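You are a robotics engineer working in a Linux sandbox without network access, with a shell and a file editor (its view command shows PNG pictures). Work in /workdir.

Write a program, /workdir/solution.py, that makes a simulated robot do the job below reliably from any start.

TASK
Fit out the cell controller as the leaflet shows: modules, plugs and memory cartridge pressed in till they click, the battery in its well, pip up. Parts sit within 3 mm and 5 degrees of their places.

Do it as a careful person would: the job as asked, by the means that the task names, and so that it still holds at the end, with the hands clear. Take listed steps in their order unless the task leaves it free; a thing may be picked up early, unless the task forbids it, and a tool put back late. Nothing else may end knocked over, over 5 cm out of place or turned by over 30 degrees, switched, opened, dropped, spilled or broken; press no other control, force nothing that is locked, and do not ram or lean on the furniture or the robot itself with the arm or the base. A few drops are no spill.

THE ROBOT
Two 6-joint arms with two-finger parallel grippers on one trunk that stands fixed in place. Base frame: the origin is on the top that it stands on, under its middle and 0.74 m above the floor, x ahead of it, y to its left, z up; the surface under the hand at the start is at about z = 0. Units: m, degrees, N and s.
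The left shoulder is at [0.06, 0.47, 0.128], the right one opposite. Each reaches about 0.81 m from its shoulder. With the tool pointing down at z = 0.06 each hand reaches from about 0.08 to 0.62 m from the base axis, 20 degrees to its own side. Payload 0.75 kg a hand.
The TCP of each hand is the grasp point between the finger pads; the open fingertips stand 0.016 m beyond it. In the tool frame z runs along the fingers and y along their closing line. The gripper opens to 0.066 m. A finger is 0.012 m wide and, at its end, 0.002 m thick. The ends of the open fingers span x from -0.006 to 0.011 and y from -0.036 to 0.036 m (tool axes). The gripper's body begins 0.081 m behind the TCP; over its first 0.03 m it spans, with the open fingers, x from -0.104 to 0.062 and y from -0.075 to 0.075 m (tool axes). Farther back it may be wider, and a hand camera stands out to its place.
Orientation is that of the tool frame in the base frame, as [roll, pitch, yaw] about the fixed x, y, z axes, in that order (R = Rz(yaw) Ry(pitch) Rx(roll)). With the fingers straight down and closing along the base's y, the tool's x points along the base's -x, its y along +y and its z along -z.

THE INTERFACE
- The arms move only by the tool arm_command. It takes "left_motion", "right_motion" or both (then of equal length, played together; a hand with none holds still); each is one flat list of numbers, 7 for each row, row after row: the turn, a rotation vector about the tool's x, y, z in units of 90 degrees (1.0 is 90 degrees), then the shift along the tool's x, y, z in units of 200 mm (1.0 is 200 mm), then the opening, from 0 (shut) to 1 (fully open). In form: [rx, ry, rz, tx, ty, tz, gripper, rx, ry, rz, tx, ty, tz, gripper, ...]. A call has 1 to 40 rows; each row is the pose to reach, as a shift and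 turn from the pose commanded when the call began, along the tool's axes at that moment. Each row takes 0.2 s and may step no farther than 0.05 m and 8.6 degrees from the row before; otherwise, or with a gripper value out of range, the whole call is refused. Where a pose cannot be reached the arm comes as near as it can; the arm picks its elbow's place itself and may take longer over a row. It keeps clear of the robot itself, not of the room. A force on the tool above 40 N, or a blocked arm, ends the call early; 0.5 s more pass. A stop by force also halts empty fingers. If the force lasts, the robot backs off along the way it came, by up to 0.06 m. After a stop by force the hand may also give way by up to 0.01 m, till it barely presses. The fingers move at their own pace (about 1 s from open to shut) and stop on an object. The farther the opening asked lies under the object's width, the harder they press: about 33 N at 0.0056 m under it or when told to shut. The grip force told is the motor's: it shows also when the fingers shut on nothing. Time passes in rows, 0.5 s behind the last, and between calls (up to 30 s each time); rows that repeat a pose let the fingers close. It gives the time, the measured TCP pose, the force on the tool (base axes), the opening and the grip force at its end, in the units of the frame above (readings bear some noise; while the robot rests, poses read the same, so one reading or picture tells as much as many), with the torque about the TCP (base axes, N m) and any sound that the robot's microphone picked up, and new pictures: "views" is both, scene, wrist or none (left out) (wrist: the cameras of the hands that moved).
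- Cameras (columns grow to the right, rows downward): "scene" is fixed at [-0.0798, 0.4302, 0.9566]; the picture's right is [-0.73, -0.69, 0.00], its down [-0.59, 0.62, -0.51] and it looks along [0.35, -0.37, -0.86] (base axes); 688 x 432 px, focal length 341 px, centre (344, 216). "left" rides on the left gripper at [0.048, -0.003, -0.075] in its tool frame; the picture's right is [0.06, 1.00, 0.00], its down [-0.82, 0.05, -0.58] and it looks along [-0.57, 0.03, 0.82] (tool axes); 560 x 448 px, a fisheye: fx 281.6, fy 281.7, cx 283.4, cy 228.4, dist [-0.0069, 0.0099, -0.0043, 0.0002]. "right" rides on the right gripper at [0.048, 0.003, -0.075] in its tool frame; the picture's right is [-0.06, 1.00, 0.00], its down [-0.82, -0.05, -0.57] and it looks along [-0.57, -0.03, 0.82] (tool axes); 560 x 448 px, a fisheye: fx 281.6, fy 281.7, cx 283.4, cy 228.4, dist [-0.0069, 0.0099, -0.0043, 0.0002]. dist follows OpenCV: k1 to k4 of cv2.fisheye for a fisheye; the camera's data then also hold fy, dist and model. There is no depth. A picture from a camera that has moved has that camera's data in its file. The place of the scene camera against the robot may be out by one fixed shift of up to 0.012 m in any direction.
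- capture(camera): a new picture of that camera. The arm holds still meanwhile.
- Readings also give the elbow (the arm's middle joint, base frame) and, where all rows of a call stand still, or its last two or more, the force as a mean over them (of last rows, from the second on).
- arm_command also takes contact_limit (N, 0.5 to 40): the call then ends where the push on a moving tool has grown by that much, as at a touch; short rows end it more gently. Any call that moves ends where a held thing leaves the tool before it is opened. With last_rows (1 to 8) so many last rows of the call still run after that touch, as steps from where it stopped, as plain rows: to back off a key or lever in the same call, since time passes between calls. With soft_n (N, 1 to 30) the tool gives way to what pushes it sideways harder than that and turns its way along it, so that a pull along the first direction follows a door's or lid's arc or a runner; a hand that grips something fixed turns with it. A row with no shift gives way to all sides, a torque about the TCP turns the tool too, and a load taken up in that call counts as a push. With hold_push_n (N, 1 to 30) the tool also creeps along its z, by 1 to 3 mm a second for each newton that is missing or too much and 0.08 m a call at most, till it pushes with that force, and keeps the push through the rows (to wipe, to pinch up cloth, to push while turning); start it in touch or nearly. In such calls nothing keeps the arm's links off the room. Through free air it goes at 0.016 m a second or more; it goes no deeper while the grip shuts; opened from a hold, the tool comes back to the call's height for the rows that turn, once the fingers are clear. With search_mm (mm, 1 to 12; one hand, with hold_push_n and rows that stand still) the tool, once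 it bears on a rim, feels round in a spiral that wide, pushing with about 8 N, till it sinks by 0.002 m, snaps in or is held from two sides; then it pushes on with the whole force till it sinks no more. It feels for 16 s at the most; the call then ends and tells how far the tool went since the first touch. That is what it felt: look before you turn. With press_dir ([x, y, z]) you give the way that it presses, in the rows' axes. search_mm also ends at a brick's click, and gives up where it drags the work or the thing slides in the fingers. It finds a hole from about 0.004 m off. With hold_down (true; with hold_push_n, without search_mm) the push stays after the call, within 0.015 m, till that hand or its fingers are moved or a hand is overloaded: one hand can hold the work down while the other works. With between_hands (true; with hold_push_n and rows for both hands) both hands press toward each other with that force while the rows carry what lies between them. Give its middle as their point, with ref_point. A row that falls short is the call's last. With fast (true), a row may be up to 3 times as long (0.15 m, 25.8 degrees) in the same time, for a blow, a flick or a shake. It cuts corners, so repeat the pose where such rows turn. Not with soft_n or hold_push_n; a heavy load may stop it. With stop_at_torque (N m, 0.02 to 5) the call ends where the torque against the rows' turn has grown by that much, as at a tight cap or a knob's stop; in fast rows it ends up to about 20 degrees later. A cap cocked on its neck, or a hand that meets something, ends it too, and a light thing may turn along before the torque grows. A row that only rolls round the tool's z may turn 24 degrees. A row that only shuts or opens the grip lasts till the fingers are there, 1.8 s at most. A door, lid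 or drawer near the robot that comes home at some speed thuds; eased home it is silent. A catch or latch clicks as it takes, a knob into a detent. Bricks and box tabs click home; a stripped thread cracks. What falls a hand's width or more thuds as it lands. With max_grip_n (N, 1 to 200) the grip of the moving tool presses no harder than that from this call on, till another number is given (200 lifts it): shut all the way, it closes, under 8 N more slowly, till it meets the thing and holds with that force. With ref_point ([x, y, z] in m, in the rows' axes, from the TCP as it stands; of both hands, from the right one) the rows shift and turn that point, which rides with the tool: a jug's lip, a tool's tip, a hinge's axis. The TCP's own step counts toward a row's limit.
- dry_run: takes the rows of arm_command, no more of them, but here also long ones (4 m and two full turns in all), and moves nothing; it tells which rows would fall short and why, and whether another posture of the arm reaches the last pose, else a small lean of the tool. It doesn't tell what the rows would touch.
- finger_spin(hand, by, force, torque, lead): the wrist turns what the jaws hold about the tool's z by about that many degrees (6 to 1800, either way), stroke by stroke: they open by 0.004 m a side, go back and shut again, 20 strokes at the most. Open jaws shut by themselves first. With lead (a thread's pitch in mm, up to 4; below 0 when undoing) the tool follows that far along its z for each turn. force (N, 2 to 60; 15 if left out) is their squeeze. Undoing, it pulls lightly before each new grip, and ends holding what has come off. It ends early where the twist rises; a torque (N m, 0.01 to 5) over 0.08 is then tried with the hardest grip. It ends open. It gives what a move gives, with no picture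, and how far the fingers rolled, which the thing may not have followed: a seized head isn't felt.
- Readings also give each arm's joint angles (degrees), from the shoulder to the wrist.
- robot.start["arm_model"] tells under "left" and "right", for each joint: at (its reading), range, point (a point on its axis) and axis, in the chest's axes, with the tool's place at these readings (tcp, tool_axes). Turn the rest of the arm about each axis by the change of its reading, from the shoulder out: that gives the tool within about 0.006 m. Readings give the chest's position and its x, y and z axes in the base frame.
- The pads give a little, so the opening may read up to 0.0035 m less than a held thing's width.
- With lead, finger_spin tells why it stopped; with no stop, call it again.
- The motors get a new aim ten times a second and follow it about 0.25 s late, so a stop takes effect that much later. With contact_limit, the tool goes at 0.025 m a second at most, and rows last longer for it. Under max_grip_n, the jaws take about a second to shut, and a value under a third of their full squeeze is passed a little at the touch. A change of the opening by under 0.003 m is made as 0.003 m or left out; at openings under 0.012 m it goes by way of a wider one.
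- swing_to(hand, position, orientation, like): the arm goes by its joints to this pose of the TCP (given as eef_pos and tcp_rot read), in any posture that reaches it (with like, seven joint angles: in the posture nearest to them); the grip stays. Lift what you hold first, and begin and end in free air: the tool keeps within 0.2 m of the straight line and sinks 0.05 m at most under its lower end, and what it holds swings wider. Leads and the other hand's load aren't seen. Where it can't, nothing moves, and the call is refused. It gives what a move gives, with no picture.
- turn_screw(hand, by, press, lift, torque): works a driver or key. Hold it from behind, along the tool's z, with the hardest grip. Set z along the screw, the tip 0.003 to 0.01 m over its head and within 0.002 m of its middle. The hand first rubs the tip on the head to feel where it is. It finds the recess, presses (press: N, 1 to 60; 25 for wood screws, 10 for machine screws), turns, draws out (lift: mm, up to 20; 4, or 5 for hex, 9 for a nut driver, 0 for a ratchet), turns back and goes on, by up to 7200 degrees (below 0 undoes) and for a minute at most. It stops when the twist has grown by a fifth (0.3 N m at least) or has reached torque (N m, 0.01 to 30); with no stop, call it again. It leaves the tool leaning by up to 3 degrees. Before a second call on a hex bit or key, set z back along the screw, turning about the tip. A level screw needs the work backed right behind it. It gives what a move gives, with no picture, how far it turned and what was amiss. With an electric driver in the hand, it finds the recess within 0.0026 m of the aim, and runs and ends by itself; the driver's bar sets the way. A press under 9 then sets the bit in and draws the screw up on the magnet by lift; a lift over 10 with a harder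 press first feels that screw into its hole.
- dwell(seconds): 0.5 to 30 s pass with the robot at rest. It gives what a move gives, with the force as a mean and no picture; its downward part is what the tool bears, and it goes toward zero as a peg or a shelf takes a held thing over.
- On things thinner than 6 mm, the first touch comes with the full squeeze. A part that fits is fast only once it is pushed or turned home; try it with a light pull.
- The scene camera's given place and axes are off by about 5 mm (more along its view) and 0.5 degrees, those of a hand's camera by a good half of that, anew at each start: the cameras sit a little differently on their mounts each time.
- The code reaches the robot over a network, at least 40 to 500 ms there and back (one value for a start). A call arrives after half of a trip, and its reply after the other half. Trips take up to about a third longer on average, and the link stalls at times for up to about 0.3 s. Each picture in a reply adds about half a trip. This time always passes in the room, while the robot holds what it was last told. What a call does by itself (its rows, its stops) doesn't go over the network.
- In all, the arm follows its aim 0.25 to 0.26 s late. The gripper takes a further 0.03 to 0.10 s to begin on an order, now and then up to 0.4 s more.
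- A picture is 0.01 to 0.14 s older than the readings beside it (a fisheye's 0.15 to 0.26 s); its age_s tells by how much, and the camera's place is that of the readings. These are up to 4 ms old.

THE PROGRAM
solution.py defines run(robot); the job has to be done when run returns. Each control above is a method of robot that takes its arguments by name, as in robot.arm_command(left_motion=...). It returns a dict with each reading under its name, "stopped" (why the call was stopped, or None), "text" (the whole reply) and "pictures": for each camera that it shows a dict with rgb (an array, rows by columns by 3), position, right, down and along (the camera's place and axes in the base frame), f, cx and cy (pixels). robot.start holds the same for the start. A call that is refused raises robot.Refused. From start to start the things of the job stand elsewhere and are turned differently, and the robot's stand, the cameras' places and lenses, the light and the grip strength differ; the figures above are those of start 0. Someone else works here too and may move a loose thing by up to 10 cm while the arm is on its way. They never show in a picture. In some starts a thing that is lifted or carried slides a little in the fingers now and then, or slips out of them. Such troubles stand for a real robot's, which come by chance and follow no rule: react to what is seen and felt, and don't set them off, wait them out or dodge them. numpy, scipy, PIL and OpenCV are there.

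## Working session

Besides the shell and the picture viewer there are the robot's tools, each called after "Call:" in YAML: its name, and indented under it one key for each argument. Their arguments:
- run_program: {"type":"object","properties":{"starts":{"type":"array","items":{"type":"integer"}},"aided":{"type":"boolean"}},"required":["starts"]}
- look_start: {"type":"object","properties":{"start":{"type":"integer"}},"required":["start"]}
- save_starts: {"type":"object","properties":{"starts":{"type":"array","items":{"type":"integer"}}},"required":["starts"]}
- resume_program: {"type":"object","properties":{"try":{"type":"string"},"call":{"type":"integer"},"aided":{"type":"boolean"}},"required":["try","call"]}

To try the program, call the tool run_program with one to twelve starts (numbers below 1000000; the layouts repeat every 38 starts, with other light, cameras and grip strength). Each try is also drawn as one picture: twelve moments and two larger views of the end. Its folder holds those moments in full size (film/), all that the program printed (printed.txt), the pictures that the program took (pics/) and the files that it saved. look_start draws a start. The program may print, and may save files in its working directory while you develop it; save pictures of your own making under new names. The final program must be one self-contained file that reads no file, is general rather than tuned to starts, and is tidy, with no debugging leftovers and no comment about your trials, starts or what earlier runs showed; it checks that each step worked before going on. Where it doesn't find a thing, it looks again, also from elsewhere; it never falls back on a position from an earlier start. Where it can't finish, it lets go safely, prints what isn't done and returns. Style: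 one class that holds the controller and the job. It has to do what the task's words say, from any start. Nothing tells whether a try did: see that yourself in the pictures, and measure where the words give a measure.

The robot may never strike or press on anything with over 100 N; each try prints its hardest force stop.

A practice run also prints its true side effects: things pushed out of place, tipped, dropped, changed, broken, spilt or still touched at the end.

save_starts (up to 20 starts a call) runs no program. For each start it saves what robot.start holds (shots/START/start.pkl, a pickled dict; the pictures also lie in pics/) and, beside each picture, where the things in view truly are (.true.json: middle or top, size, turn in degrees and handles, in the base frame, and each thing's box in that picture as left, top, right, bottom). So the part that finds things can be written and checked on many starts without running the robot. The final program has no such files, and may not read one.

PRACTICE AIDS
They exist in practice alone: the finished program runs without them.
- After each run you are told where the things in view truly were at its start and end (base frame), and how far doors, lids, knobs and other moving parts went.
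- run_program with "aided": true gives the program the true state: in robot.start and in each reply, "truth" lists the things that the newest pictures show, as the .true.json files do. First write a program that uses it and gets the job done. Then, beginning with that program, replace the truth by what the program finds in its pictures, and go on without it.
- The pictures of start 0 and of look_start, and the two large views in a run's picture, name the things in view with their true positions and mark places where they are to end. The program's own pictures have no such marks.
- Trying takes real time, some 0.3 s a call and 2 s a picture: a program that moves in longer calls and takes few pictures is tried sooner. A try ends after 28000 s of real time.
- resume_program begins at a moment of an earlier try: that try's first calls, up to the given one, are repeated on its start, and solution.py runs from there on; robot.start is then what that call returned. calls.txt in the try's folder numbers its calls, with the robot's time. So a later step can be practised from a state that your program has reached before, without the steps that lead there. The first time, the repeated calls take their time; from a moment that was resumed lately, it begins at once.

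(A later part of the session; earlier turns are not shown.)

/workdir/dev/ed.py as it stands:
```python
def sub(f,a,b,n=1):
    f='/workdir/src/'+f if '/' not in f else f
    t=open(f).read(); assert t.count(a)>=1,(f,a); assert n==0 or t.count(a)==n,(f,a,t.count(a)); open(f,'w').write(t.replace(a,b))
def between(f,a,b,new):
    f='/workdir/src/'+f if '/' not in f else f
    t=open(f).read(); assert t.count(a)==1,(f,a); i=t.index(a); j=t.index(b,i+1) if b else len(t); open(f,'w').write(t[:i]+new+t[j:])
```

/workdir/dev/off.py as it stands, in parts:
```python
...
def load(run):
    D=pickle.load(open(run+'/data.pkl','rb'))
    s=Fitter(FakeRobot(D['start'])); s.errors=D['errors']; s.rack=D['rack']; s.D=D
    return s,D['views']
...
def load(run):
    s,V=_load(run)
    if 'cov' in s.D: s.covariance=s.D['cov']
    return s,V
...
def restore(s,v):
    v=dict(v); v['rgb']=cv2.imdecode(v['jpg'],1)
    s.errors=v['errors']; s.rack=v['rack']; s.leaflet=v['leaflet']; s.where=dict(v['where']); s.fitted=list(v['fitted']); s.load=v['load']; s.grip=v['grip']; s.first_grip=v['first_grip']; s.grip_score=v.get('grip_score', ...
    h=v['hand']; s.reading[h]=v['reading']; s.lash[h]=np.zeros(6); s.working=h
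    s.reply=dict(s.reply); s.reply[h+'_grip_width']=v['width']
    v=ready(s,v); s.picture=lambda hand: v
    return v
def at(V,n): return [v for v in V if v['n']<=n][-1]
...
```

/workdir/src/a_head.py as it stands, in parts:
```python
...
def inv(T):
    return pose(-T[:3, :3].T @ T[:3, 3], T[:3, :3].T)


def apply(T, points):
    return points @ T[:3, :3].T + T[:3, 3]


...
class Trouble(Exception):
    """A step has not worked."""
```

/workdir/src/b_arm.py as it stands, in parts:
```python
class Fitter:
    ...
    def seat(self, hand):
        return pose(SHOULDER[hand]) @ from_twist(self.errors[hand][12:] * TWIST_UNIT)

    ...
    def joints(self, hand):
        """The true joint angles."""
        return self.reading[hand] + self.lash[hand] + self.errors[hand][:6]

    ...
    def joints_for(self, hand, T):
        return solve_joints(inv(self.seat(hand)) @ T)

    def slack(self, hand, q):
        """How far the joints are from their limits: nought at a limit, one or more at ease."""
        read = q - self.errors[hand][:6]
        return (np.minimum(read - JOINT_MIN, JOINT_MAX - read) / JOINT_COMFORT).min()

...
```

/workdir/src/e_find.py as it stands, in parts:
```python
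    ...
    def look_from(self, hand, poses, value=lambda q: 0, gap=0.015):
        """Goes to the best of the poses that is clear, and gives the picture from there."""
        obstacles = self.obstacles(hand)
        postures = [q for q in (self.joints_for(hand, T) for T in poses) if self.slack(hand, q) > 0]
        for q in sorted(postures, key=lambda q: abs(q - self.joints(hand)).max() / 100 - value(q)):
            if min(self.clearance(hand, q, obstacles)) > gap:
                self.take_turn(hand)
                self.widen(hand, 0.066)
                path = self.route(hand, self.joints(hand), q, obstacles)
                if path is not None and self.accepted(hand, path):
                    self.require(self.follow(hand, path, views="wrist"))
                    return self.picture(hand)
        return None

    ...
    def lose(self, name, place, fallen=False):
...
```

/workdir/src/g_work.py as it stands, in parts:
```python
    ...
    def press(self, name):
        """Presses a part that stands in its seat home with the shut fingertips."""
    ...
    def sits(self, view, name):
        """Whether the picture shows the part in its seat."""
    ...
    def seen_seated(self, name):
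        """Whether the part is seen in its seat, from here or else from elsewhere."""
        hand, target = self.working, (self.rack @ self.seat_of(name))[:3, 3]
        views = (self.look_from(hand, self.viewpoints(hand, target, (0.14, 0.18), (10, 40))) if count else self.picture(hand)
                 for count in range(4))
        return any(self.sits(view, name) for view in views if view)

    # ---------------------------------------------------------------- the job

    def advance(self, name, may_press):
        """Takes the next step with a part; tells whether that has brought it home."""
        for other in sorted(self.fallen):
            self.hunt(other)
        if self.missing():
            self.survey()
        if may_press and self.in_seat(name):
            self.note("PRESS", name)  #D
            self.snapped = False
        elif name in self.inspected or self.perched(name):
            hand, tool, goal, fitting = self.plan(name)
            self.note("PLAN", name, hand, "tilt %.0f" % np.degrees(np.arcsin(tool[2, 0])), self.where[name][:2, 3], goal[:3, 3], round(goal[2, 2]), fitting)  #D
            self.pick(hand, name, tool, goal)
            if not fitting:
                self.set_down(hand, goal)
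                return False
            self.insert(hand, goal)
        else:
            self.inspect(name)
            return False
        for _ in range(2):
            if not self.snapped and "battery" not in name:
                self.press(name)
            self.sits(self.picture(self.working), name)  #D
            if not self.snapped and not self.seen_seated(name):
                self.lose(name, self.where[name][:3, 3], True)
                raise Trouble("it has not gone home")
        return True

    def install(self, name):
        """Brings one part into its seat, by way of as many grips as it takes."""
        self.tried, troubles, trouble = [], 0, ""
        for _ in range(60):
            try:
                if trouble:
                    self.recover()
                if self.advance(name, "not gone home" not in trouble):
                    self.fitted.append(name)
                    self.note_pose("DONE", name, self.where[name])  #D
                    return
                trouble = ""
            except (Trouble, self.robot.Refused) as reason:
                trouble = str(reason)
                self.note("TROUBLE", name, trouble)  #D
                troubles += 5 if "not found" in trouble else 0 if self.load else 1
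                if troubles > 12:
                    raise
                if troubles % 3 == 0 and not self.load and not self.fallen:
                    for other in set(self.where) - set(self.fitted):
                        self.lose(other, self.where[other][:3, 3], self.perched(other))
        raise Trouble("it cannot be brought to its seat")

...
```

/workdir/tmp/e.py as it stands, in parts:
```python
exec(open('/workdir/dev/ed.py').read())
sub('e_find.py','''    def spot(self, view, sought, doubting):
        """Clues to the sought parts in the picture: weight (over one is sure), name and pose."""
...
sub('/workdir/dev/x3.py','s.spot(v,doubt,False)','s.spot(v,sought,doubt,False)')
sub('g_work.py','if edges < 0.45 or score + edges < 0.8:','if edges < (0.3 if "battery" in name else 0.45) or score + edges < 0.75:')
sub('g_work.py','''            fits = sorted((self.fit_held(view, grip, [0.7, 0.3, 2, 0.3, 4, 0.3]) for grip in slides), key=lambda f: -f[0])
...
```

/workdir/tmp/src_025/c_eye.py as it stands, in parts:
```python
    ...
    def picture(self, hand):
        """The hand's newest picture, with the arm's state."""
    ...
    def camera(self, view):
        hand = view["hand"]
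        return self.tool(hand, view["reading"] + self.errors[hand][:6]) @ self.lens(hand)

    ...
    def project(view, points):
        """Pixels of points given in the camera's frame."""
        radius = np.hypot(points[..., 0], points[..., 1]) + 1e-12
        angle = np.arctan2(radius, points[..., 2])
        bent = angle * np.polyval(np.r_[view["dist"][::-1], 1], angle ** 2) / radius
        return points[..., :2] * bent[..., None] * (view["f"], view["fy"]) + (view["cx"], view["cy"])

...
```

```bash
cd /workdir; cat dev/trace.py; cat dev/sm.sh; cat dev/sd.sh; cat dev/drop.py; cat dev/ed.py; ls runs | tail -20
```

```text
import pickle, time, sys, traceback, re
np.set_printoptions(precision=2, suppress=True, linewidth=200)
LOG = open('log.txt', 'w')
class Spy:
    def __init__(s, robot):
        s.r = robot; s.start = robot.start; s.Refused = robot.Refused; s.log = []; s.n = 0; s.t = 0
        s.TR = {t['name']: t for t in robot.start.get('truth') or []}; s.fresh = set()
    def __getattr__(s, name):
        def f(**kw):
            s.n += 1
            r = getattr(s.r, name)(**kw)
            s.log.append((name, kw, {k: v for k, v in r.items() if k != 'pictures'}))
            s.t = r.get('t', s.t)
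            if r.get('pictures'):
                s.TR.update({t['name']: t for t in r.get('truth') or []}); s.fresh = {t['name'] for t in r.get('truth') or []}
            x = [l for l in r['text'].split('\n') if not re.match(r'(t:|left_|right_|chest|left joints|right joints|truth)', l)]
            if name != 'dry_run' and (r.get('stopped') or any('heard' in l or 'reach' in l for l in x)):
                print(s.n, '   !!', name, ' | '.join(x)[:260], file=LOG, flush=True)
            return r
        return f
class Traced(Fitter):
    views = []
    def note(s, *a):
        print(s.robot.n, *[round(float(x), 4) if isinstance(x, (float, np.floating)) else np.array2string(x, precision=3 if abs(x).max() < 1 and len(x) < 4 else 2) if isinstance(x, np.ndarray) else x for x in a], file=LOG, flush=True)
    def err(s, name, T):
        t = s.robot.TR.get(name)
        if t is None or T is None: return ''
        return 'err %s%s tilt %.0f/%s' % (np.round((T[:3, 3] - t['centre']) / MM, 1), '' if name in s.robot.fresh else '?', np.degrees(np.arccos(np.clip(T[2, 2], -1, 1))), t['tilt'])
    def note_pose(s, tag, name, T):
        s.note(tag, name, s.err(name, T), 't=%.0f' % s.robot.t if tag == 'DONE' else '')
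    def note_grip(s, hand, score, merit):
        s.note('grip %.2f %.2f%s' % (score, merit, ' SLID' if s.has_slid() else ''), np.round(s.grip[:3, 3] / MM, 1), s.err(s.load, s.tool(hand) @ s.grip))
    def note_true(s, hand):
        pass
    def picture(s, hand):
        v = Fitter.picture(s, hand)
        s.views.append(dict({k: x for k, x in v.items() if k not in ('smooth', 'open', 'rgb')}, jpg=cv2.imencode('.png', v['rgb'])[1] if KEEP else None, tag=sys._getframe(1).f_code.co_name, n=s.robot.n, truth=dict(s.robot.TR), load=s.load, grip=s.grip, first_grip=s.first_grip, grip_score=s.grip_score, origin=s.refuge, fallen=set(s.fallen), last_seen=dict(s.last_seen), inspected=set(s.inspected), where=dict(s.where), fitted=list(s.fitted), errors={h: e.copy() for h, e in s.errors.items()}, rack=s.rack, leaflet=s.leaflet, table=dict(s.table_colour), tumbled=set(s.tumbled)))
        return v
    def dump(s):
        pickle.dump(dict(views=s.views, errors=s.errors, rack=s.rack, mount=s.mount, log=s.robot.log, TR=s.robot.TR, start=s.robot.start, cov=s.covariance), open('data.pkl', 'wb'))
KEEP = True
def run(robot):
    s = Traced(Spy(robot))
    try:
        s.work()
    except Exception:
        s.note(traceback.format_exc()); print('exception')
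    finally:
        s.note('END t=%.0f cpu=%.0f' % (s.robot.t, time.process_time())); s.dump()
#!/bin/bash
# short summary of runs with that prefix
cd /workdir/runs
for d in $1*; do echo "== $d: $(grep -c DONE $d/log.txt) done, $(grep -c PLAN $d/log.txt) grips, sunk $(grep -h ' sunk ' $d/log.txt | awk '{printf "%s ",$3}') $(tail -1 $d/log.txt)"; grep -h "TROUBLE\|SLID\|lost\|Error\|!!" $d/log.txt | grep -v "heard: snap" | cut -c1-${2:-130} | head -${3:-25}; done
#!/bin/bash
cd /workdir/runs
for d in $1*; do echo "== $d $(grep -c DONE $d/log.txt) done $(tail -1 $d/log.txt)"; grep -h "DROP\| hunt \|PRESS\|TROUBLE\|Error\|passed its limit" $d/log.txt | grep -v "dropped$" | sed 's/ module//; s/ terminal plug//; s/ supply plug//; s/backup //; s/memory //; s/err //; s/stopped in row.*left the tool.*/SLIP/; s/!! arm.*hardest at \([0-9]*\).*/STOP \1/; s/TROUBLE/T/; s/\(DROP [a-z]* [a-z]*\).*/\1/; s/  */ /g; s/it has //' | cut -c1-62 | awk '{k=$2 $5; if (k!=p || $2!="hunt") {if (last!="") printf "%s | ", last}; last=$0; p=k} END {print last}'; done

DROP_P = 0.55
class Dropper(Traced):
    def __init__(s, r):
        Traced.__init__(s, r); s.done = set(); s.plan_drop = {}
        s.rr = np.random.default_rng(int(r.start['pictures']['left']['rgb'].sum()))
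        for n in PARTS:
            if s.rr.random() < DROP_P: s.plan_drop[n] = s.rr.choice(['way', 'way', 'high', 'high', 'low', 'low'])
    def let_fall(s, hand):
        name = s.load; s.note('DROP', name, s.plan_drop.pop(name), s.tool(hand)[:3, 3] - s.rack[:3, 3])
        w = s.gap(name, s.grip)
        s.set_fingers(hand, w + 0.006); s.take(s.robot.dwell(seconds=1))
        s.slide(hand, pose(0.07 * Z) @ s.tool(hand)); s.set_fingers(hand, 0)
        raise Trouble('dropped')
    def insert(s, hand, goal):
        name = s.load; kind = s.plan_drop.get(name)
        if kind:
            entry = (RACK_TOP if "module" in name else MODULE_TOP) * MM + HALF[name][2] - goal[2, 3]
            T = pose((0.066 if "module" in name else entry + 0.025) * Z) @ goal @ inv(s.grip)
            if kind == 'way':
                for _ in range(20):
                    U = pose(np.r_[s.rr.normal(size=2) * 0.022, 0.012], ) @ T @ pose(axes=turn(Z, s.rr.normal() * 25) @ turn(Y, s.rr.normal() * 8))
                    if s.slack(hand, s.joints_for(hand, U)) > 0: T = U; break
            if kind == 'high': T = pose(np.r_[s.rr.normal(size=2) * 0.002, 0]) @ T
            s.travel(hand, T, views='wrist')
            if kind == 'low': s.line_up(hand, goal, np.r_[s.rr.normal(size=2) * 0.001, entry + 0.005])
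            s.let_fall(hand)
        return Traced.insert(s, hand, goal)
def run(robot):
    s = Dropper(Spy(robot))
    try: s.work()
    except Exception: s.note(traceback.format_exc()); print('exception')
    finally: s.note('END t=%.0f cpu=%.0f' % (s.robot.t, time.process_time())); s.dump()
def sub(f,a,b,n=1):
    f='/workdir/src/'+f if '/' not in f else f
    t=open(f).read(); assert t.count(a)>=1,(f,a); assert n==0 or t.count(a)==n,(f,a,t.count(a)); open(f,'w').write(t.replace(a,b))
def between(f,a,b,new):
    f='/workdir/src/'+f if '/' not in f else f
    t=open(f).read(); assert t.count(a)==1,(f,a); i=t.index(a); j=t.index(b,i+1) if b else len(t); open(f,'w').write(t[:i]+new+t[j:])
025_start134
025_start135
025_start137
025_start138
025_start139
025_start140
025_start141
026_start180
026_start181
026_start182
026_start183
026_start184
026_start185
027_start181
027_start182
027_start183
027_start184
027_start185
027_start186
028_start182
```

```bash
cd /workdir; grep -n "lost\|TROUBLE\|PLAN\|DONE\|spot\|hunt" runs/028_start182/log.txt | cut -c1-170 | head -60
```

```text
2:542 PLAN backup battery left tilt -52 [0.507 0.089] [ 0.199 -0.047  0.007] 0 False
3:543 lost memory cartridge [0.191 0.115 0.006]
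4:543 TROUBLE backup battery something has been moved
6:548 spot memory cartridge err [-0.7 -2.7  0. ] tilt 90/90 
7:550 PLAN backup battery left tilt -52 [0.507 0.089] [0.141 0.173 0.007] 0 False
8:551 lost memory cartridge [0.189 0.113 0.006]
9:551 TROUBLE backup battery something has been moved
11:556 spot memory cartridge err [-0.8 -0.9  0. ] tilt 90/90 
12:558 PLAN backup battery left tilt -52 [0.507 0.089] [0.323 0.221 0.007] 0 False
13:559 lost memory cartridge [0.189 0.115 0.006]
14:559 TROUBLE backup battery something has been moved
15:559 lost backup battery [0.507 0.089 0.007]
16:559 lost blue terminal plug [ 0.324 -0.156  0.007]
17:559 lost red terminal plug [ 0.177 -0.354  0.007]
18:559 lost orange supply plug [0.47  0.165 0.007]
19:559 lost green terminal plug [ 0.441 -0.395  0.007]
20:559 lost yellow terminal plug [ 0.414 -0.192  0.007]
26:574 spot backup battery err [-0.2 -1.8  0. ] tilt 90/90 
27:574 spot orange supply plug err [-0.2 -0.9  0. ] tilt 90/90 
28:574 spot memory cartridge err [ 2.3 -0.6  0. ] tilt 90/90 
29:574 spot blue terminal plug err [ 0.2  2.2 -0. ] tilt 90/90 
30:574 spot red terminal plug err [-2.2 -1.2  0. ] tilt 90/90 
31:574 spot green terminal plug err [-2.5 -1.9  0. ] tilt 90/90 
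32:574 spot yellow terminal plug err [-0.5  2.2  0. ] tilt 90/90 
33:577 TROUBLE backup battery the arm has fallen short
35:584 PLAN backup battery left tilt -40 [0.508 0.09 ] [0.356 0.203 0.007] 0 False
44:594 PLAN backup battery left tilt 35 [0.356 0.203] [0.388 0.027 0.013] 1 False
54:606 PLAN backup battery left tilt 0 [0.388 0.027] [0.289 0.055 0.075] 1 True
58:611 TROUBLE backup battery the grip has missed
61:618 PLAN backup battery left tilt -0 [0.389 0.027] [0.289 0.055 0.075] 1 True
88:637 DONE backup battery err [ 0.8 -2.2  0. ] tilt 0/0 t=1518
```

```bash
cd /workdir; cat dev/off.py; export OMP_NUM_THREADS=1 OPENBLAS_NUM_THREADS=1; python3 - <<'E'
import pickle,cv2,numpy as np
d=pickle.load(open('runs/028_start182/data.pkl','rb'))
vs=[v for v in d['views'] if v['n'] in (543,551,559)]
print([(v['n'],v['tag'],v['table']) for v in vs])
ims=[cv2.imdecode(v['jpg'],1)[...,::-1] for v in vs]
cv2.imwrite('tmp/a.png',np.hstack(ims))
for l in d['log'][:80]:
    if l[2].get('stopped') or 'reach' in l[2]['text']: print(l[0], l[2]['text'][:300])
E
sed -n 20,36p runs/028_start182/log.txt
```

```text
import sys, pickle, time, glob, json
SRC=sorted(glob.glob('/workdir/src/*.py'))
exec(''.join(open(f).read() for f in SRC))
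np.set_printoptions(precision=3, suppress=True, linewidth=200)
class FakeRobot:
    def __init__(s,start): s.start=start
def load(run):
    D=pickle.load(open(run+'/data.pkl','rb'))
    s=Fitter(FakeRobot(D['start'])); s.errors=D['errors']; s.rack=D['rack']; s.D=D
    return s,D['views']
def save(name,rgb): cv2.imwrite(name,np.ascontiguousarray(np.clip(rgb,0,255).astype(np.uint8)[...,::-1]))
def grid(im,xs,ys,step,label=2):
    im=np.ascontiguousarray(np.clip(im,0,255).astype(np.uint8))
    for k in range(int(np.ceil(min(xs)/step)),int(max(xs)/step)+1):
        c=int(np.argmin(abs(xs-k*step))); im[::3,c]=(255,255,0) if k else (255,0,0)
        if k%label==0: cv2.putText(im,'%d'%round(k*step*1000),(c-8,10),0,.33,(255,255,255))
    for k in range(int(np.ceil(min(ys)/step)),int(max(ys)/step)+1):
        c=int(np.argmin(abs(ys-k*step))); im[c,::3]=(255,255,0) if k else (255,0,0)
        if k%label==0: cv2.putText(im,'%d'%round(k*step*1000),(0,c+3),0,.33,(255,255,255))
    return im
def ready(s,v):
    v=dict(v); v['smooth']=cv2.GaussianBlur(v['rgb'].astype(np.float32),(0,0),0.7); v['open']=s.unhidden(v); return v
_load=load
def load(run):
    s,V=_load(run)
    if 'cov' in s.D: s.covariance=s.D['cov']
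    return s,V
PAL={'table':(0,110,110),'grey':(170,170,170),'blue':(40,90,255),'red':(255,30,30),'green':(40,220,40),'yellow':(255,255,0),'purple':(190,60,255),'orange':(255,150,0)}
def classim(s,v):
    m=s.colours(v); return sum(m[k][...,None]*np.array(PAL[k]) for k in m if k in PAL)
def crop(s,v,n,T,size=150,rgb=None,edges=None):
    M=inv(s.camera(v))@T; c=s.project(v,M[:3,3]); r=1.15*np.linalg.norm(HALF[n])*v['f']/np.linalg.norm(M[:3,3])+3
    S=size/(2*r); A=np.array([[S,0,size/2-S*c[0]],[0,S,size/2-S*c[1]]])
    im=cv2.warpAffine(v['rgb'] if rgb is None else rgb,A,(size,size),flags=cv2.INTER_CUBIC)
    E=s.part_edges(n,inv(M)[:3,3]) if edges is None else edges
    for u,e in zip(s.project(v,apply(M,E[:,:3]))*S+A[:,2],E):
        cv2.circle(im,np.int32(u*16),10,(255,255,255) if e[2]>0 else (255,0,255),-1,cv2.LINE_AA,4)
    return np.ascontiguousarray(im[::-1,::-1])
def sheet(ims,cols,name='tmp/m.png'):
    ims=list(ims)+[ims[0]*0]*(-len(ims)%cols); save(name,np.vstack([np.hstack(ims[i:i+cols]) for i in range(0,len(ims),cols)]))
def restore(s,v):
    v=dict(v); v['rgb']=cv2.imdecode(v['jpg'],1)
    s.errors=v['errors']; s.rack=v['rack']; s.leaflet=v['leaflet']; s.where=dict(v['where']); s.fitted=list(v['fitted']); s.load=v['load']; s.grip=v['grip']; s.first_grip=v['first_grip']; s.grip_score=v.get('grip_score',0); s.table_colour=dict(v['table']); s.tumbled=set(v['tumbled'])
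    h=v['hand']; s.reading[h]=v['reading']; s.lash[h]=np.zeros(6); s.working=h
    s.reply=dict(s.reply); s.reply[h+'_grip_width']=v['width']
    v=ready(s,v); s.picture=lambda hand: v
    return v
def at(V,n): return [v for v in V if v['n']<=n][-1]
Fitter.note=lambda s,*a: print(*a) if getattr(s,'loud',0) else None
Fitter.note_pose=lambda s,tag,n,T: s.note(tag,n,None if T is None else T[:3,3])
Fitter.note_grip=lambda s,h,a,b: setattr(s,'gs',(a,b))
[(543, 'pick', {'left': array([108.17907, 147.75232, 148.6482 ], dtype=float32), 'right': array([107.81587, 144.47522, 145.02585], dtype=float32)}), (551, 'pick', {'left': array([109.78331, 150.48419, 151.52028], dtype=float32), 'right': array([107.81587, 144.47522, 145.02585], dtype=float32)}), (559, 'pick', {'left': array([109.44044, 150.6972 , 151.49866], dtype=float32), 'right': array([107.81587, 144.47522, 145.02585], dtype=float32)})]
dry_run every row is in reach
dry_run every row is in reach
dry_run every row is in reach
dry_run every row is in reach
dry_run every row is in reach
dry_run every row is in reach
dry_run every row is in reach
dry_run every row is in reach
dry_run every row is in reach
dry_run every row is in reach
dry_run every row is in reach
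dry_run every row is in reach
dry_run every row is in reach
dry_run every row is in reach
dry_run every row is in reach
dry_run every row is in reach
dry_run every row is in reach
dry_run every row is in reach
dry_run every row is in reach
dry_run every row is in reach
dry_run every row is in reach
dry_run every row is in reach
dry_run every row is in reach
dry_run every row is in reach
559 lost yellow terminal plug [ 0.414 -0.192  0.007]
564 survey 0 doubt ['backup battery', 'orange supply plug', 'red terminal plug', 'green terminal plug'] missing ['orange supply plug', 'red terminal plug', 'green terminal plug']
567 survey 1 doubt ['backup battery', 'orange supply plug', 'green terminal plug'] missing ['orange supply plug', 'green terminal plug']
569 survey 2 doubt ['backup battery', 'orange supply plug'] missing ['orange supply plug']
572 survey 3 doubt ['backup battery'] missing []
574 survey 4 doubt [] missing []
574 spot backup battery err [-0.2 -1.8  0. ] tilt 90/90 
574 spot orange supply plug err [-0.2 -0.9  0. ] tilt 90/90 
574 spot memory cartridge err [ 2.3 -0.6  0. ] tilt 90/90 
574 spot blue terminal plug err [ 0.2  2.2 -0. ] tilt 90/90 
574 spot red terminal plug err [-2.2 -1.2  0. ] tilt 90/90 
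574 spot green terminal plug err [-2.5 -1.9  0. ] tilt 90/90 
574 spot yellow terminal plug err [-0.5  2.2  0. ] tilt 90/90 
577 TROUBLE backup battery the arm has fallen short
582 inspect 1.50 2.0 backup battery err [ 0.6 -1.5  0. ] tilt 90/90 
584 PLAN backup battery left tilt -40 [0.508 0.09 ] [0.356 0.203 0.007] 0 False
585 hover 0.73 0.77 backup battery err [ 1.7 -1.8  0. ] tilt 90/90 
```

View /workdir/tmp/a.png

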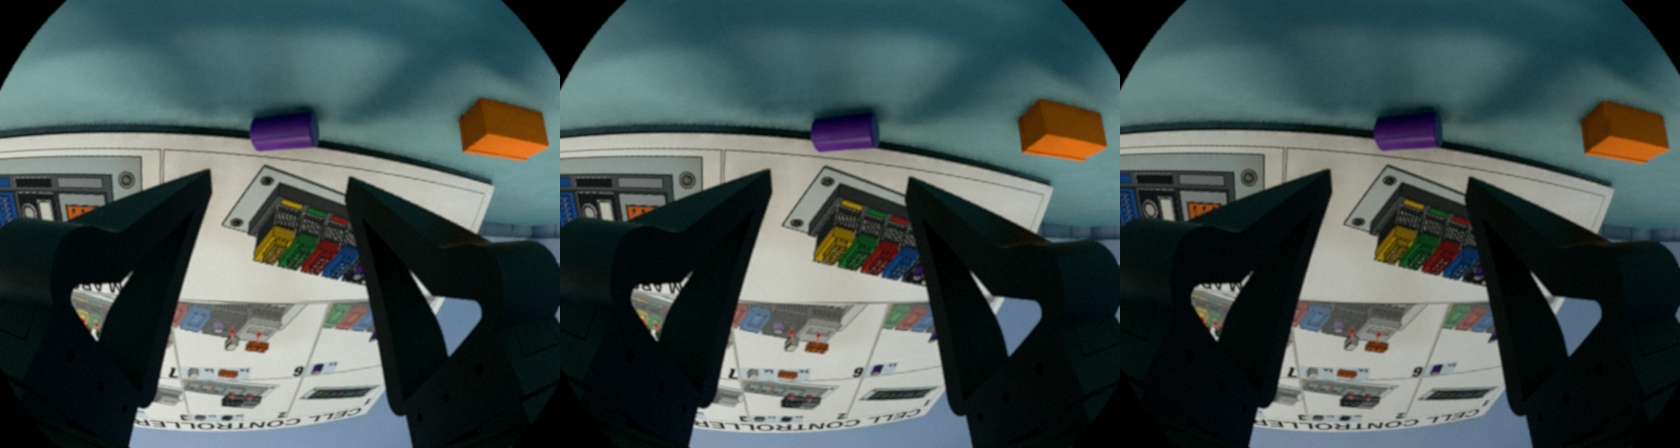

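```bash
cd /workdir; export OMP_NUM_THREADS=1 OPENBLAS_NUM_THREADS=1; python3 - <<'E'
exec(open('dev/off.py').read())
s,V=load('runs/028_start182')
v=restore(s,at(V,543))
T=s.where['memory cartridge']; l=apply(inv(s.camera(v)),T[:3,3]); print(l, np.degrees(np.arctan2(np.hypot(*l[:2]),l[2])), s.project(v,l))
L=s.D['log']
print(len(L))
for i,l in enumerate(L):
    if 30<=i<=40:
        print(i,l[0],{k:(len(x)//7 if isinstance(x,list) else x) for k,x in l[1].items()}, l[2].get('t'), l[2].get('left_eef_pos'), l[2].get('left_joint angles'), l[2].get('right_eef_pos'), [x for x in l[2]['text'].split('\n') if not x.startswith(('left_','right_','t:','chest','truth'))])
E
```

```text
[ 0.068 -0.051 -0.205] 157.4281406557206 [476.571  84.059]
102
30 dry_run {'right_motion': 40} None None None None ['every row is in reach']
31 arm_command {'views': 'wrist', 'right_motion': 12} 1371.1 [0.2498, 0.4767, 0.2485] [1.7, -31.6, 0.0, 115.3, -3.6, 97.0, -0.7] [0.3178, -0.3755, 0.1915] ["right joints allow a turn about the tool's z of: [200.0, -140.0]"]
32 dry_run {'right_motion': 40} None None None None ['every row is in reach']
33 arm_command {'views': 'wrist', 'right_motion': 9} 1374.0 [0.2495, 0.4767, 0.2481] [1.7, -31.7, 0.0, 115.4, -3.6, 96.9, -0.7] [0.3966, -0.3994, 0.1957] ["right joints allow a turn about the tool's z of: [230.0, -110.0]"]
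34 arm_command {'views': 'none', 'right_motion': 15} 1378.0 [0.2492, 0.4768, 0.2478] [1.7, -31.7, 0.0, 115.4, -3.6, 96.9, -0.7] [0.2515, -0.4713, 0.2482] ["right joints allow a turn about the tool's z of: [170.0, -170.0]"]
35 dry_run {'left_motion': 40} None None None None ['every row is in reach']
36 arm_command {'views': 'wrist', 'left_motion': 11} 1380.9 [0.3718, 0.2975, 0.1933] [21.7, -4.3, 0.0, 102.9, 13.5, 76.0, 50.2] [0.2511, -0.4713, 0.2479] ["left joints allow a turn about the tool's z of: [220.0, -120.0]"]
37 dry_run {'left_motion': 40} None None None None ['every row is in reach']
38 arm_command {'views': 'wrist', 'left_motion': 6} 1383.5 [0.4054, 0.2348, 0.2196] [31.1, -3.8, 0.0, 99.4, 7.6, 61.1, 57.2] [0.2511, -0.4712, 0.2477] ["left joints allow a turn about the tool's z of: [230.0, -110.0]"]
39 arm_command {'views': 'none', 'left_motion': 13} 1387.3 [0.249, 0.4771, 0.2494] [2.1, -31.8, 0.0, 115.2, -4.0, 97.2, -0.4] [0.2508, -0.4712, 0.2475] ["left joints allow a turn about the tool's z of: [170.0, -170.0]"]
40 dry_run {'right_motion': 40} None None None None ['every row is in reach']
```

```bash
cd /workdir; export OMP_NUM_THREADS=1 OPENBLAS_NUM_THREADS=1; python3 - <<'E'
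exec(open('dev/off.py').read())
s,V=load('runs/028_start182')
L=s.D['log']
for i,l in enumerate(L):
    if 33<=i<=48 and l[0]!='dry_run':
        print(i+540,l[0],{k:(len(x)//7 if isinstance(x,list) else x) for k,x in l[1].items()}, l[2].get('t'), l[2].get('left_eef_pos'), l[2].get('left_joint angles'), l[2].get('right_eef_pos'),l[2].get('right_joint angles'), l[2].get('left_force'), l[2].get('right_force'))
E
sed -n 1,3p runs/028_start182/log.txt; grep -n "^57[5-9]" runs/028_start182/calls.txt | cut -c1-200; head -5 runs/028_start182/calls.txt | cut -c1-200
```

```text
573 arm_command {'views': 'wrist', 'right_motion': 9} 1374.0 [0.2495, 0.4767, 0.2481] [1.7, -31.7, 0.0, 115.4, -3.6, 96.9, -0.7] [0.3966, -0.3994, 0.1957] [17.3, -10.1, 0.0, 108.8, -10.0, 69.9, -56.4] [4.3, -0.7, 3.2] [-4.1, -0.6, -0.7]
574 arm_command {'views': 'none', 'right_motion': 15} 1378.0 [0.2492, 0.4768, 0.2478] [1.7, -31.7, 0.0, 115.4, -3.6, 96.9, -0.7] [0.2515, -0.4713, 0.2482] [1.4, -32.1, 0.0, 115.6, -1.7, 95.9, -0.2] [3.3, -0.9, 2.2] [5.6, 0.0, 2.9]
576 arm_command {'views': 'wrist', 'left_motion': 11} 1380.9 [0.3718, 0.2975, 0.1933] [21.7, -4.3, 0.0, 102.9, 13.5, 76.0, 50.2] [0.2511, -0.4713, 0.2479] [1.4, -32.1, 0.0, 115.7, -1.7, 95.9, -0.2] [-6.8, 3.2, -2.7] [4.9, -0.4, 3.3]
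578 arm_command {'views': 'wrist', 'left_motion': 6} 1383.5 [0.4054, 0.2348, 0.2196] [31.1, -3.8, 0.0, 99.4, 7.6, 61.1, 57.2] [0.2511, -0.4712, 0.2477] [1.4, -32.2, 0.0, 115.7, -1.7, 95.9, -0.2] [-4.3, 2.3, -3.1] [4.7, 0.0, 2.3]
579 arm_command {'views': 'none', 'left_motion': 13} 1387.3 [0.249, 0.4771, 0.2494] [2.1, -31.8, 0.0, 115.2, -4.0, 97.2, -0.4] [0.2508, -0.4712, 0.2475] [1.4, -32.2, 0.0, 115.8, -1.7, 95.9, -0.2] [5.8, -1.1, 3.6] [3.1, -0.3, 0.2]
581 arm_command {'views': 'wrist', 'right_motion': 31} 1394.2 [0.248, 0.4774, 0.249] [2.0, -31.9, 0.0, 115.4, -4.0, 97.3, -0.4] [0.4907, 0.0379, 0.0924] [44.5, 61.5, 0.0, 19.2, 18.2, 76.8, -100.5] [4.4, -1.1, 2.1] [8.6, 8.4, -0.1]
582 dwell {'seconds': 1} 1395.8 [0.2478, 0.4774, 0.249] [2.0, -31.9, 0.0, 115.4, -4.0, 97.3, -0.4] [0.4907, 0.0379, 0.0925] [44.5, 61.5, 0.0, 19.3, 18.2, 76.7, -100.5] [4.0, 0.1, 2.2] [8.0, 7.9, 0.3]
583 swing_to {'hand': 'right', 'position': 0, 'orientation': 0} 1396.8 [0.2477, 0.4774, 0.2489] [2.0, -31.9, 0.0, 115.4, -4.0, 97.3, -0.4] [0.4904, 0.0373, 0.086] [44.5, 61.5, 0.0, 20.4, 18.3, 76.1, -100.7] [3.3, -1.1, 2.0] [11.6, 11.5, -1.1]
584 arm_command {'views': 'none', 'right_motion': 31} 1403.7 [0.2471, 0.4774, 0.2485] [2.0, -31.9, 0.0, 115.5, -4.1, 97.3, -0.4] [0.2523, -0.4723, 0.2486] [1.5, -32.1, 0.0, 115.6, -2.1, 95.7, 0.0] [3.8, -0.4, 0.7] [5.4, 0.2, 4.5]
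586 arm_command {'views': 'wrist', 'left_motion': 18} 1408.0 [0.4629, 0.115, 0.1247] [40.1, 20.4, 0.0, 86.0, 4.6, 47.2, -37.7] [0.252, -0.4724, 0.2482] [1.5, -32.2, 0.0, 115.7, -2.1, 95.6, 0.0] [-7.2, 7.5, -0.5] [3.9, 0.2, 3.0]
538 inspect 1.62 2.0 backup battery err [ 0.3 -2.9  0. ] tilt 90/90 
542 PLAN backup battery left tilt -52 [0.507 0.089] [ 0.199 -0.047  0.007] 0 False
543 lost memory cartridge [0.191 0.115 0.006]
575:575 1387.3 s arm_command
576:576 1387.4 s dry_run
577:577 1394.2 s arm_command
578:578 1395.8 s dwell
579:579 1396.8 s swing_to
1 0.8 s swing_to
2 2.9 s arm_command
3 3.7 s swing_to
4 5.7 s arm_command
5 8.4 s arm_command
```

```bash
cd /workdir; cp -r src tmp/src_028; python3 - <<'E'
exec(open('/workdir/dev/ed.py').read())
sub('c_eye.py','''np.r_[view["dist"][::-1], 1], angle ** 2) / radius''','''np.r_[view["dist"][::-1], 1], np.minimum(angle, 1.3) ** 2) / radius''')
sub('e_find.py','''        postures = [q for q in (self.joints_for(hand, T) for T in poses) if self.slack(hand, q) > 0]
        for q in sorted(postures, key=lambda q: abs(q - self.joints(hand)).max() / 100 - value(q)):
''','''        postures = [q for q in (self.joints_for(hand, T) for T in poses) if self.slack(hand, q) > 0]
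        for q in sorted(postures, key=lambda q: abs(q - self.joints(hand)).max() / 100 + (self.slack(hand, q) < 0.3) - value(q)):
''')
between('g_work.py','''        for _ in range(2):
            if not self.snapped and "battery" not in name:''','''    def install(''','''        self.confirm(name)
        return True

''')
sub('g_work.py','''    # ---------------------------------------------------------------- the job
''','''    def confirm(self, name):
        """Makes sure that a part is home: it has snapped in, or else it is pressed and seen in its seat."""
        for pressing in (False,) if "battery" in name else (True, True):
            if pressing and not self.snapped:
                self.press(name)
            self.sits(self.picture(self.working), name)  #D
            if not self.snapped and not self.seen_seated(name):
                self.lose(name, self.where[name][:3, 3], True)
                raise Trouble("it has not gone home")

    # ---------------------------------------------------------------- the job
''')
E
dev/build.sh dev/drop.py
```

```text
1981 solution.py
```

Call:
run_program:
  starts: [183,184,187,188,189,190]
  aided: true

```text
start 183: the program ran to its end; ended at 2299 s after 868 calls; force stops 0; side effects: none; picture: runs/029_start183/film.png
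truly, at the start (base frame, m): backup battery middle [0.235, 0.224, 0.013], turned -127.0 degrees; power module middle [0.426, -0.017, 0.022], turned -8.0 degrees; processor module middle [0.066, 0.104, 0.022], turned -71.0 degrees; input module middle [0.296, 0.387, 0.013], turned 92.0 degrees; output module middle [0.273, -0.272, 0.013], turned 171.0 degrees; analogue module middle [0.447, -0.373, 0.013], turned -132.0 degrees; safety module middle [0.348, -0.168, 0.013], turned 7.0 degrees; blue terminal plug middle [0.167, 0.004, 0.007], turned 67.0 degrees; red terminal plug middle [0.457, -0.097, 0.007], turned 89.0 degrees; green terminal plug middle [0.256, -0.195, 0.007], turned 72.0 degrees; yellow terminal plug middle [0.38, -0.284, 0.007], turned -164.0 degrees; orange supply plug middle [0.25, 0.268, 0.007], turned -3.0 degrees; memory cartridge middle [0.415, 0.184, 0.006], turned 176.0 degrees; leaflet middle [0.599, 0.103, 0.133], turned -88.0 degrees
truly, at the end (base frame, m): backup battery middle [0.288, 0.058, 0.075], turned -107.0 degrees; power module middle [0.295, 0.116, 0.041], turned -90.0 degrees; processor module middle [0.295, 0.068, 0.041], turned -90.0 degrees; input module middle [0.295, 0.027, 0.041], turned -90.0 degrees; output module middle [0.295, -0.003, 0.041], turned -90.0 degrees; analogue module middle [0.295, -0.035, 0.041], turned -90.0 degrees; safety module middle [0.295, -0.066, 0.041], turned -90.0 degrees; blue terminal plug middle [0.289, 0.027, 0.072], turned -90.0 degrees; red terminal plug middle [0.289, -0.003, 0.072], turned 90.0 degrees; green terminal plug middle [0.289, -0.035, 0.072], turned -90.0 degrees; yellow terminal plug middle [0.289, -0.066, 0.072], turned 90.0 degrees; orange supply plug middle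 [0.287, 0.116, 0.072], turned -90.0 degrees; memory cartridge middle [0.288, 0.078, 0.075], turned -90.0 degrees
All parts are fitted.

start 184: the program ran to its end; ended at 2124 s after 924 calls; force stops 2, the hardest at 40 N; side effects: none; picture: runs/029_start184/film.png
truly, at the start (base frame, m): backup battery middle [0.103, 0.137, 0.013], turned 20.0 degrees; power module middle [0.305, 0.183, 0.022], turned 51.0 degrees; processor module middle [0.409, 0.23, 0.022], turned -7.0 degrees; input module middle [0.101, 0.27, 0.013], turned 150.0 degrees; output module middle [0.033, -0.111, 0.013], turned -14.0 degrees; analogue module middle [0.211, -0.395, 0.013], turned -89.0 degrees; safety module middle [0.452, -0.397, 0.013], turned -54.0 degrees; blue terminal plug middle [0.367, -0.095, 0.007], turned -108.0 degrees; red terminal plug middle [0.082, -0.002, 0.007], turned 9.0 degrees; green terminal plug middle [0.133, -0.203, 0.007], turned 104.0 degrees; yellow terminal plug middle [0.316, -0.043, 0.007], turned 71.0 degrees; orange supply plug middle [0.313, 0.341, 0.007], turned 179.0 degrees; memory cartridge middle [0.333, 0.051, 0.006], turned -53.0 degrees; leaflet middle [0.555, -0.096, 0.133], turned -101.0 degrees
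truly, at the end (base frame, m): backup battery middle [0.238, 0.007, 0.075], turned 20.0 degrees; power module middle [0.245, 0.066, 0.041], turned -90.0 degrees; processor module middle [0.245, 0.018, 0.041], turned -90.0 degrees; input module middle [0.245, -0.023, 0.041], turned -90.0 degrees; output module middle [0.245, -0.054, 0.041], turned -90.0 degrees; analogue module middle [0.245, -0.085, 0.041], turned -90.0 degrees; safety module middle [0.245, -0.115, 0.041], turned -90.0 degrees; blue terminal plug middle [0.239, -0.023, 0.072], turned -90.0 degrees; red terminal plug middle [0.239, -0.054, 0.072], turned -90.0 degrees; green terminal plug middle [0.239, -0.085, 0.072], turned -89.0 degrees; yellow terminal plug middle [0.239, -0.115, 0.072], turned -90.0 degrees; orange supply plug middle [0.237, 0.067, 0.072], turned -90.0 degrees; memory cartridge middle [0.238, 0.028, 0.075], turned -90.0 degrees
All parts are fitted.

start 187: the program ran to its end; ended at 1856 s after 764 calls; force stops 2, the hardest at 43 N; side effects: plc in plug is still touched; picture: runs/029_start187/film.png
truly, at the start (base frame, m): backup battery middle [0.135, 0.154, 0.013], turned 49.0 degrees; power module middle [0.251, 0.106, 0.022], turned -77.0 degrees; processor module middle [-0.015, 0.122, 0.022], turned -26.0 degrees; input module middle [0.066, 0.283, 0.013], turned -26.0 degrees; output module middle [0.246, -0.067, 0.013], turned 145.0 degrees; analogue module middle [0.19, -0.251, 0.013], turned 21.0 degrees; safety module middle [-0.005, -0.168, 0.013], turned 88.0 degrees; blue terminal plug middle [0.228, -0.165, 0.007], turned 170.0 degrees; red terminal plug middle [0.366, -0.282, 0.007], turned -64.0 degrees; green terminal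 plug middle [0.204, -0.367, 0.007], turned 36.0 degrees; yellow terminal plug middle [0.043, -0.255, 0.007], turned 177.0 degrees; orange supply plug middle [0.167, 0.299, 0.007], turned 112.0 degrees; memory cartridge middle [0.092, 0.209, 0.006], turned 5.0 degrees; leaflet middle [0.408, -0.01, 0.133], turned -92.0 degrees
truly, at the end (base frame, m): backup battery middle [0.138, 0.007, 0.075], turned 51.0 degrees; power module middle [0.145, 0.066, 0.041], turned -90.0 degrees; processor module middle [0.145, 0.017, 0.041], turned -90.0 degrees; input module middle [0.143, -0.023, 0.049], turned -89.0 degrees; output module middle [0.145, -0.053, 0.041], turned -90.0 degrees; analogue module middle [0.145, -0.085, 0.041], turned -90.0 degrees; safety module middle [0.145, -0.116, 0.041], turned -90.0 degrees; blue terminal plug middle [0.141, -0.019, 0.135], turned -86.0 degrees; red terminal plug middle [0.366, -0.282, 0.007], turned -64.0 degrees; green terminal plug middle [0.204, -0.367, 0.007], turned 36.0 degrees; yellow terminal plug middle [0.043, -0.255, 0.007], turned 177.0 degrees; orange supply plug middle [0.137, 0.067, 0.072], turned -90.0 degrees; memory cartridge middle [0.138, 0.028, 0.075], turned -90.0 degrees; leaflet middle [0.408, -0.01, 0.133], turned -92.0 degrees
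Stopped, since it cannot be brought to its seat.
Not fitted: blue terminal plug, red terminal plug, green terminal plug, yellow terminal plug

start 188: the program ran to its end; ended at 2609 s after 1151 calls; force stops 2, the hardest at 41 N; side effects: none; picture: runs/029_start188/film.png
truly, at the start (base frame, m): backup battery middle [0.21, 0.307, 0.013], turned 39.0 degrees; power module middle [0.358, 0.119, 0.022], turned -133.0 degrees; processor module middle [0.238, 0.166, 0.022], turned -109.0 degrees; input module middle [0.187, 0.039, 0.013], turned -48.0 degrees; output module middle [0.207, -0.523, 0.013], turned -131.0 degrees; analogue module middle [0.251, -0.378, 0.013], turned -92.0 degrees; safety module middle [0.144, -0.129, 0.013], turned -162.0 degrees; blue terminal plug middle [0.51, -0.375, 0.007], turned 29.0 degrees; red terminal plug middle [0.381, -0.223, 0.007], turned -114.0 degrees; green terminal plug middle [0.161, -0.219, 0.007], turned 179.0 degrees; yellow terminal plug middle [0.374, -0.014, 0.007], turned 25.0 degrees; orange supply plug middle [0.203, -0.064, 0.007], turned 52.0 degrees; memory cartridge middle [0.395, -0.099, 0.006], turned -167.0 degrees; leaflet middle [0.598, 0.057, 0.133], turned -83.0 degrees
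truly, at the end (base frame, m): backup battery middle [0.288, -0.042, 0.075], turned 27.0 degrees; power module middle [0.295, 0.016, 0.041], turned -90.0 degrees; processor module middle [0.295, -0.032, 0.041], turned -90.0 degrees; input module middle [0.295, -0.072, 0.041], turned -90.0 degrees; output module middle [0.295, -0.104, 0.041], turned -90.0 degrees; analogue module middle [0.295, -0.135, 0.041], turned -90.0 degrees; safety module middle [0.295, -0.165, 0.041], turned -90.0 degrees; blue terminal plug middle [0.289, -0.071, 0.073], turned -90.0 degrees; red terminal plug middle [0.289, -0.104, 0.072], turned -89.0 degrees; green terminal plug middle [0.289, -0.135, 0.072], turned -90.0 degrees; yellow terminal plug middle [0.289, -0.166, 0.072], turned -90.0 degrees; orange supply plug middle [0.287, 0.016, 0.073], turned -90.0 degrees; memory cartridge middle [0.288, -0.023, 0.075], turned -90.0 degrees
All parts are fitted.

start 189: the program ran to its end; ended at 3047 s after 1112 calls; force stops 1, the hardest at 40 N; side effects: none; picture: runs/029_start189/film.png
truly, at the start (base frame, m): backup battery middle [0.242, 0.321, 0.013], turned 161.0 degrees; power module middle [0.455, 0.478, 0.022], turned -167.0 degrees; processor module middle [0.155, 0.098, 0.022], turned 119.0 degrees; input module middle [0.41, 0.047, 0.013], turned -43.0 degrees; output module middle [0.15, -0.026, 0.013], turned -155.0 degrees; analogue module middle [0.222, -0.345, 0.013], turned 22.0 degrees; safety module middle [0.414, -0.128, 0.013], turned -80.0 degrees; blue terminal plug middle [0.419, -0.294, 0.007], turned -154.0 degrees; red terminal plug middle [0.426, -0.057, 0.007], turned 117.0 degrees; green terminal plug middle [0.441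, -0.199, 0.007], turned -165.0 degrees; yellow terminal plug middle [0.58, -0.268, 0.007], turned -149.0 degrees; orange supply plug middle [0.305, 0.254, 0.007], turned 42.0 degrees; memory cartridge middle [0.367, 0.122, 0.006], turned -145.0 degrees; leaflet middle [0.6, 0.127, 0.133], turned -89.0 degrees
truly, at the end (base frame, m): backup battery middle [0.288, 0.057, 0.075], turned -167.0 degrees; power module middle [0.295, 0.116, 0.041], turned -90.0 degrees; processor module middle [0.295, 0.068, 0.041], turned -90.0 degrees; input module middle [0.295, 0.027, 0.041], turned -90.0 degrees; output module middle [0.295, -0.004, 0.041], turned -91.0 degrees; analogue module middle [0.295, -0.034, 0.041], turned -90.0 degrees; safety module middle [0.295, -0.065, 0.041], turned -90.0 degrees; blue terminal plug middle [0.289, 0.027, 0.072], turned 90.0 degrees; red terminal plug middle [0.289, -0.003, 0.072], turned -90.0 degrees; green terminal plug middle [0.289, -0.034, 0.072], turned -90.0 degrees; yellow terminal plug middle [0.289, -0.065, 0.072], turned -90.0 degrees; orange supply plug middle [0.287, 0.116, 0.072], turned -90.0 degrees; memory cartridge middle [0.288, 0.077, 0.075], turned -90.0 degrees
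All parts are fitted.

start 190: the program ran to its end; ended at 2738 s after 1139 calls; force stops 2, the hardest at 41 N; side effects: none; picture: runs/029_start190/film.png
truly, at the start (base frame, m): backup battery middle [0.47, 0.346, 0.013], turned 126.0 degrees; power module middle [0.181, 0.007, 0.022], turned -87.0 degrees; processor module middle [0.365, 0.306, 0.022], turned -152.0 degrees; input module middle [0.076, 0.302, 0.013], turned -165.0 degrees; output module middle [0.178, -0.238, 0.013], turned -92.0 degrees; analogue module middle [0.195, -0.33, 0.013], turned 157.0 degrees; safety module middle [0.431, -0.408, 0.013], turned -116.0 degrees; blue terminal plug middle [0.389, -0.287, 0.007], turned 132.0 degrees; red terminal plug middle [0.312, -0.299, 0.007], turned 101.0 degrees; green terminal plug middle [0.329, -0.358, 0.007], turned 161.0 degrees; yellow terminal plug middle [0.539, -0.246, 0.007], turned 106.0 degrees; orange supply plug middle [0.242, 0.211, 0.007], turned 87.0 degrees; memory cartridge middle [0.305, 0.217, 0.006], turned 34.0 degrees; leaflet middle [0.556, 0.091, 0.133], turned -86.0 degrees
truly, at the end (base frame, m): backup battery middle [0.288, 0.057, 0.075], turned 58.0 degrees; power module middle [0.295, 0.116, 0.041], turned -90.0 degrees; processor module middle [0.295, 0.067, 0.041], turned -90.0 degrees; input module middle [0.295, 0.027, 0.041], turned -90.0 degrees; output module middle [0.295, -0.004, 0.041], turned -90.0 degrees; analogue module middle [0.295, -0.035, 0.041], turned -90.0 degrees; safety module middle [0.295, -0.065, 0.041], turned -90.0 degrees; blue terminal plug middle [0.289, 0.028, 0.072], turned -90.0 degrees; red terminal plug middle [0.289, -0.004, 0.072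], turned -90.0 degrees; green terminal plug middle [0.289, -0.035, 0.072], turned -90.0 degrees; yellow terminal plug middle [0.289, -0.065, 0.072], turned -90.0 degrees; orange supply plug middle [0.287, 0.116, 0.072], turned -91.0 degrees; memory cartridge middle [0.288, 0.077, 0.075], turned 90.0 degrees
All parts are fitted.
```

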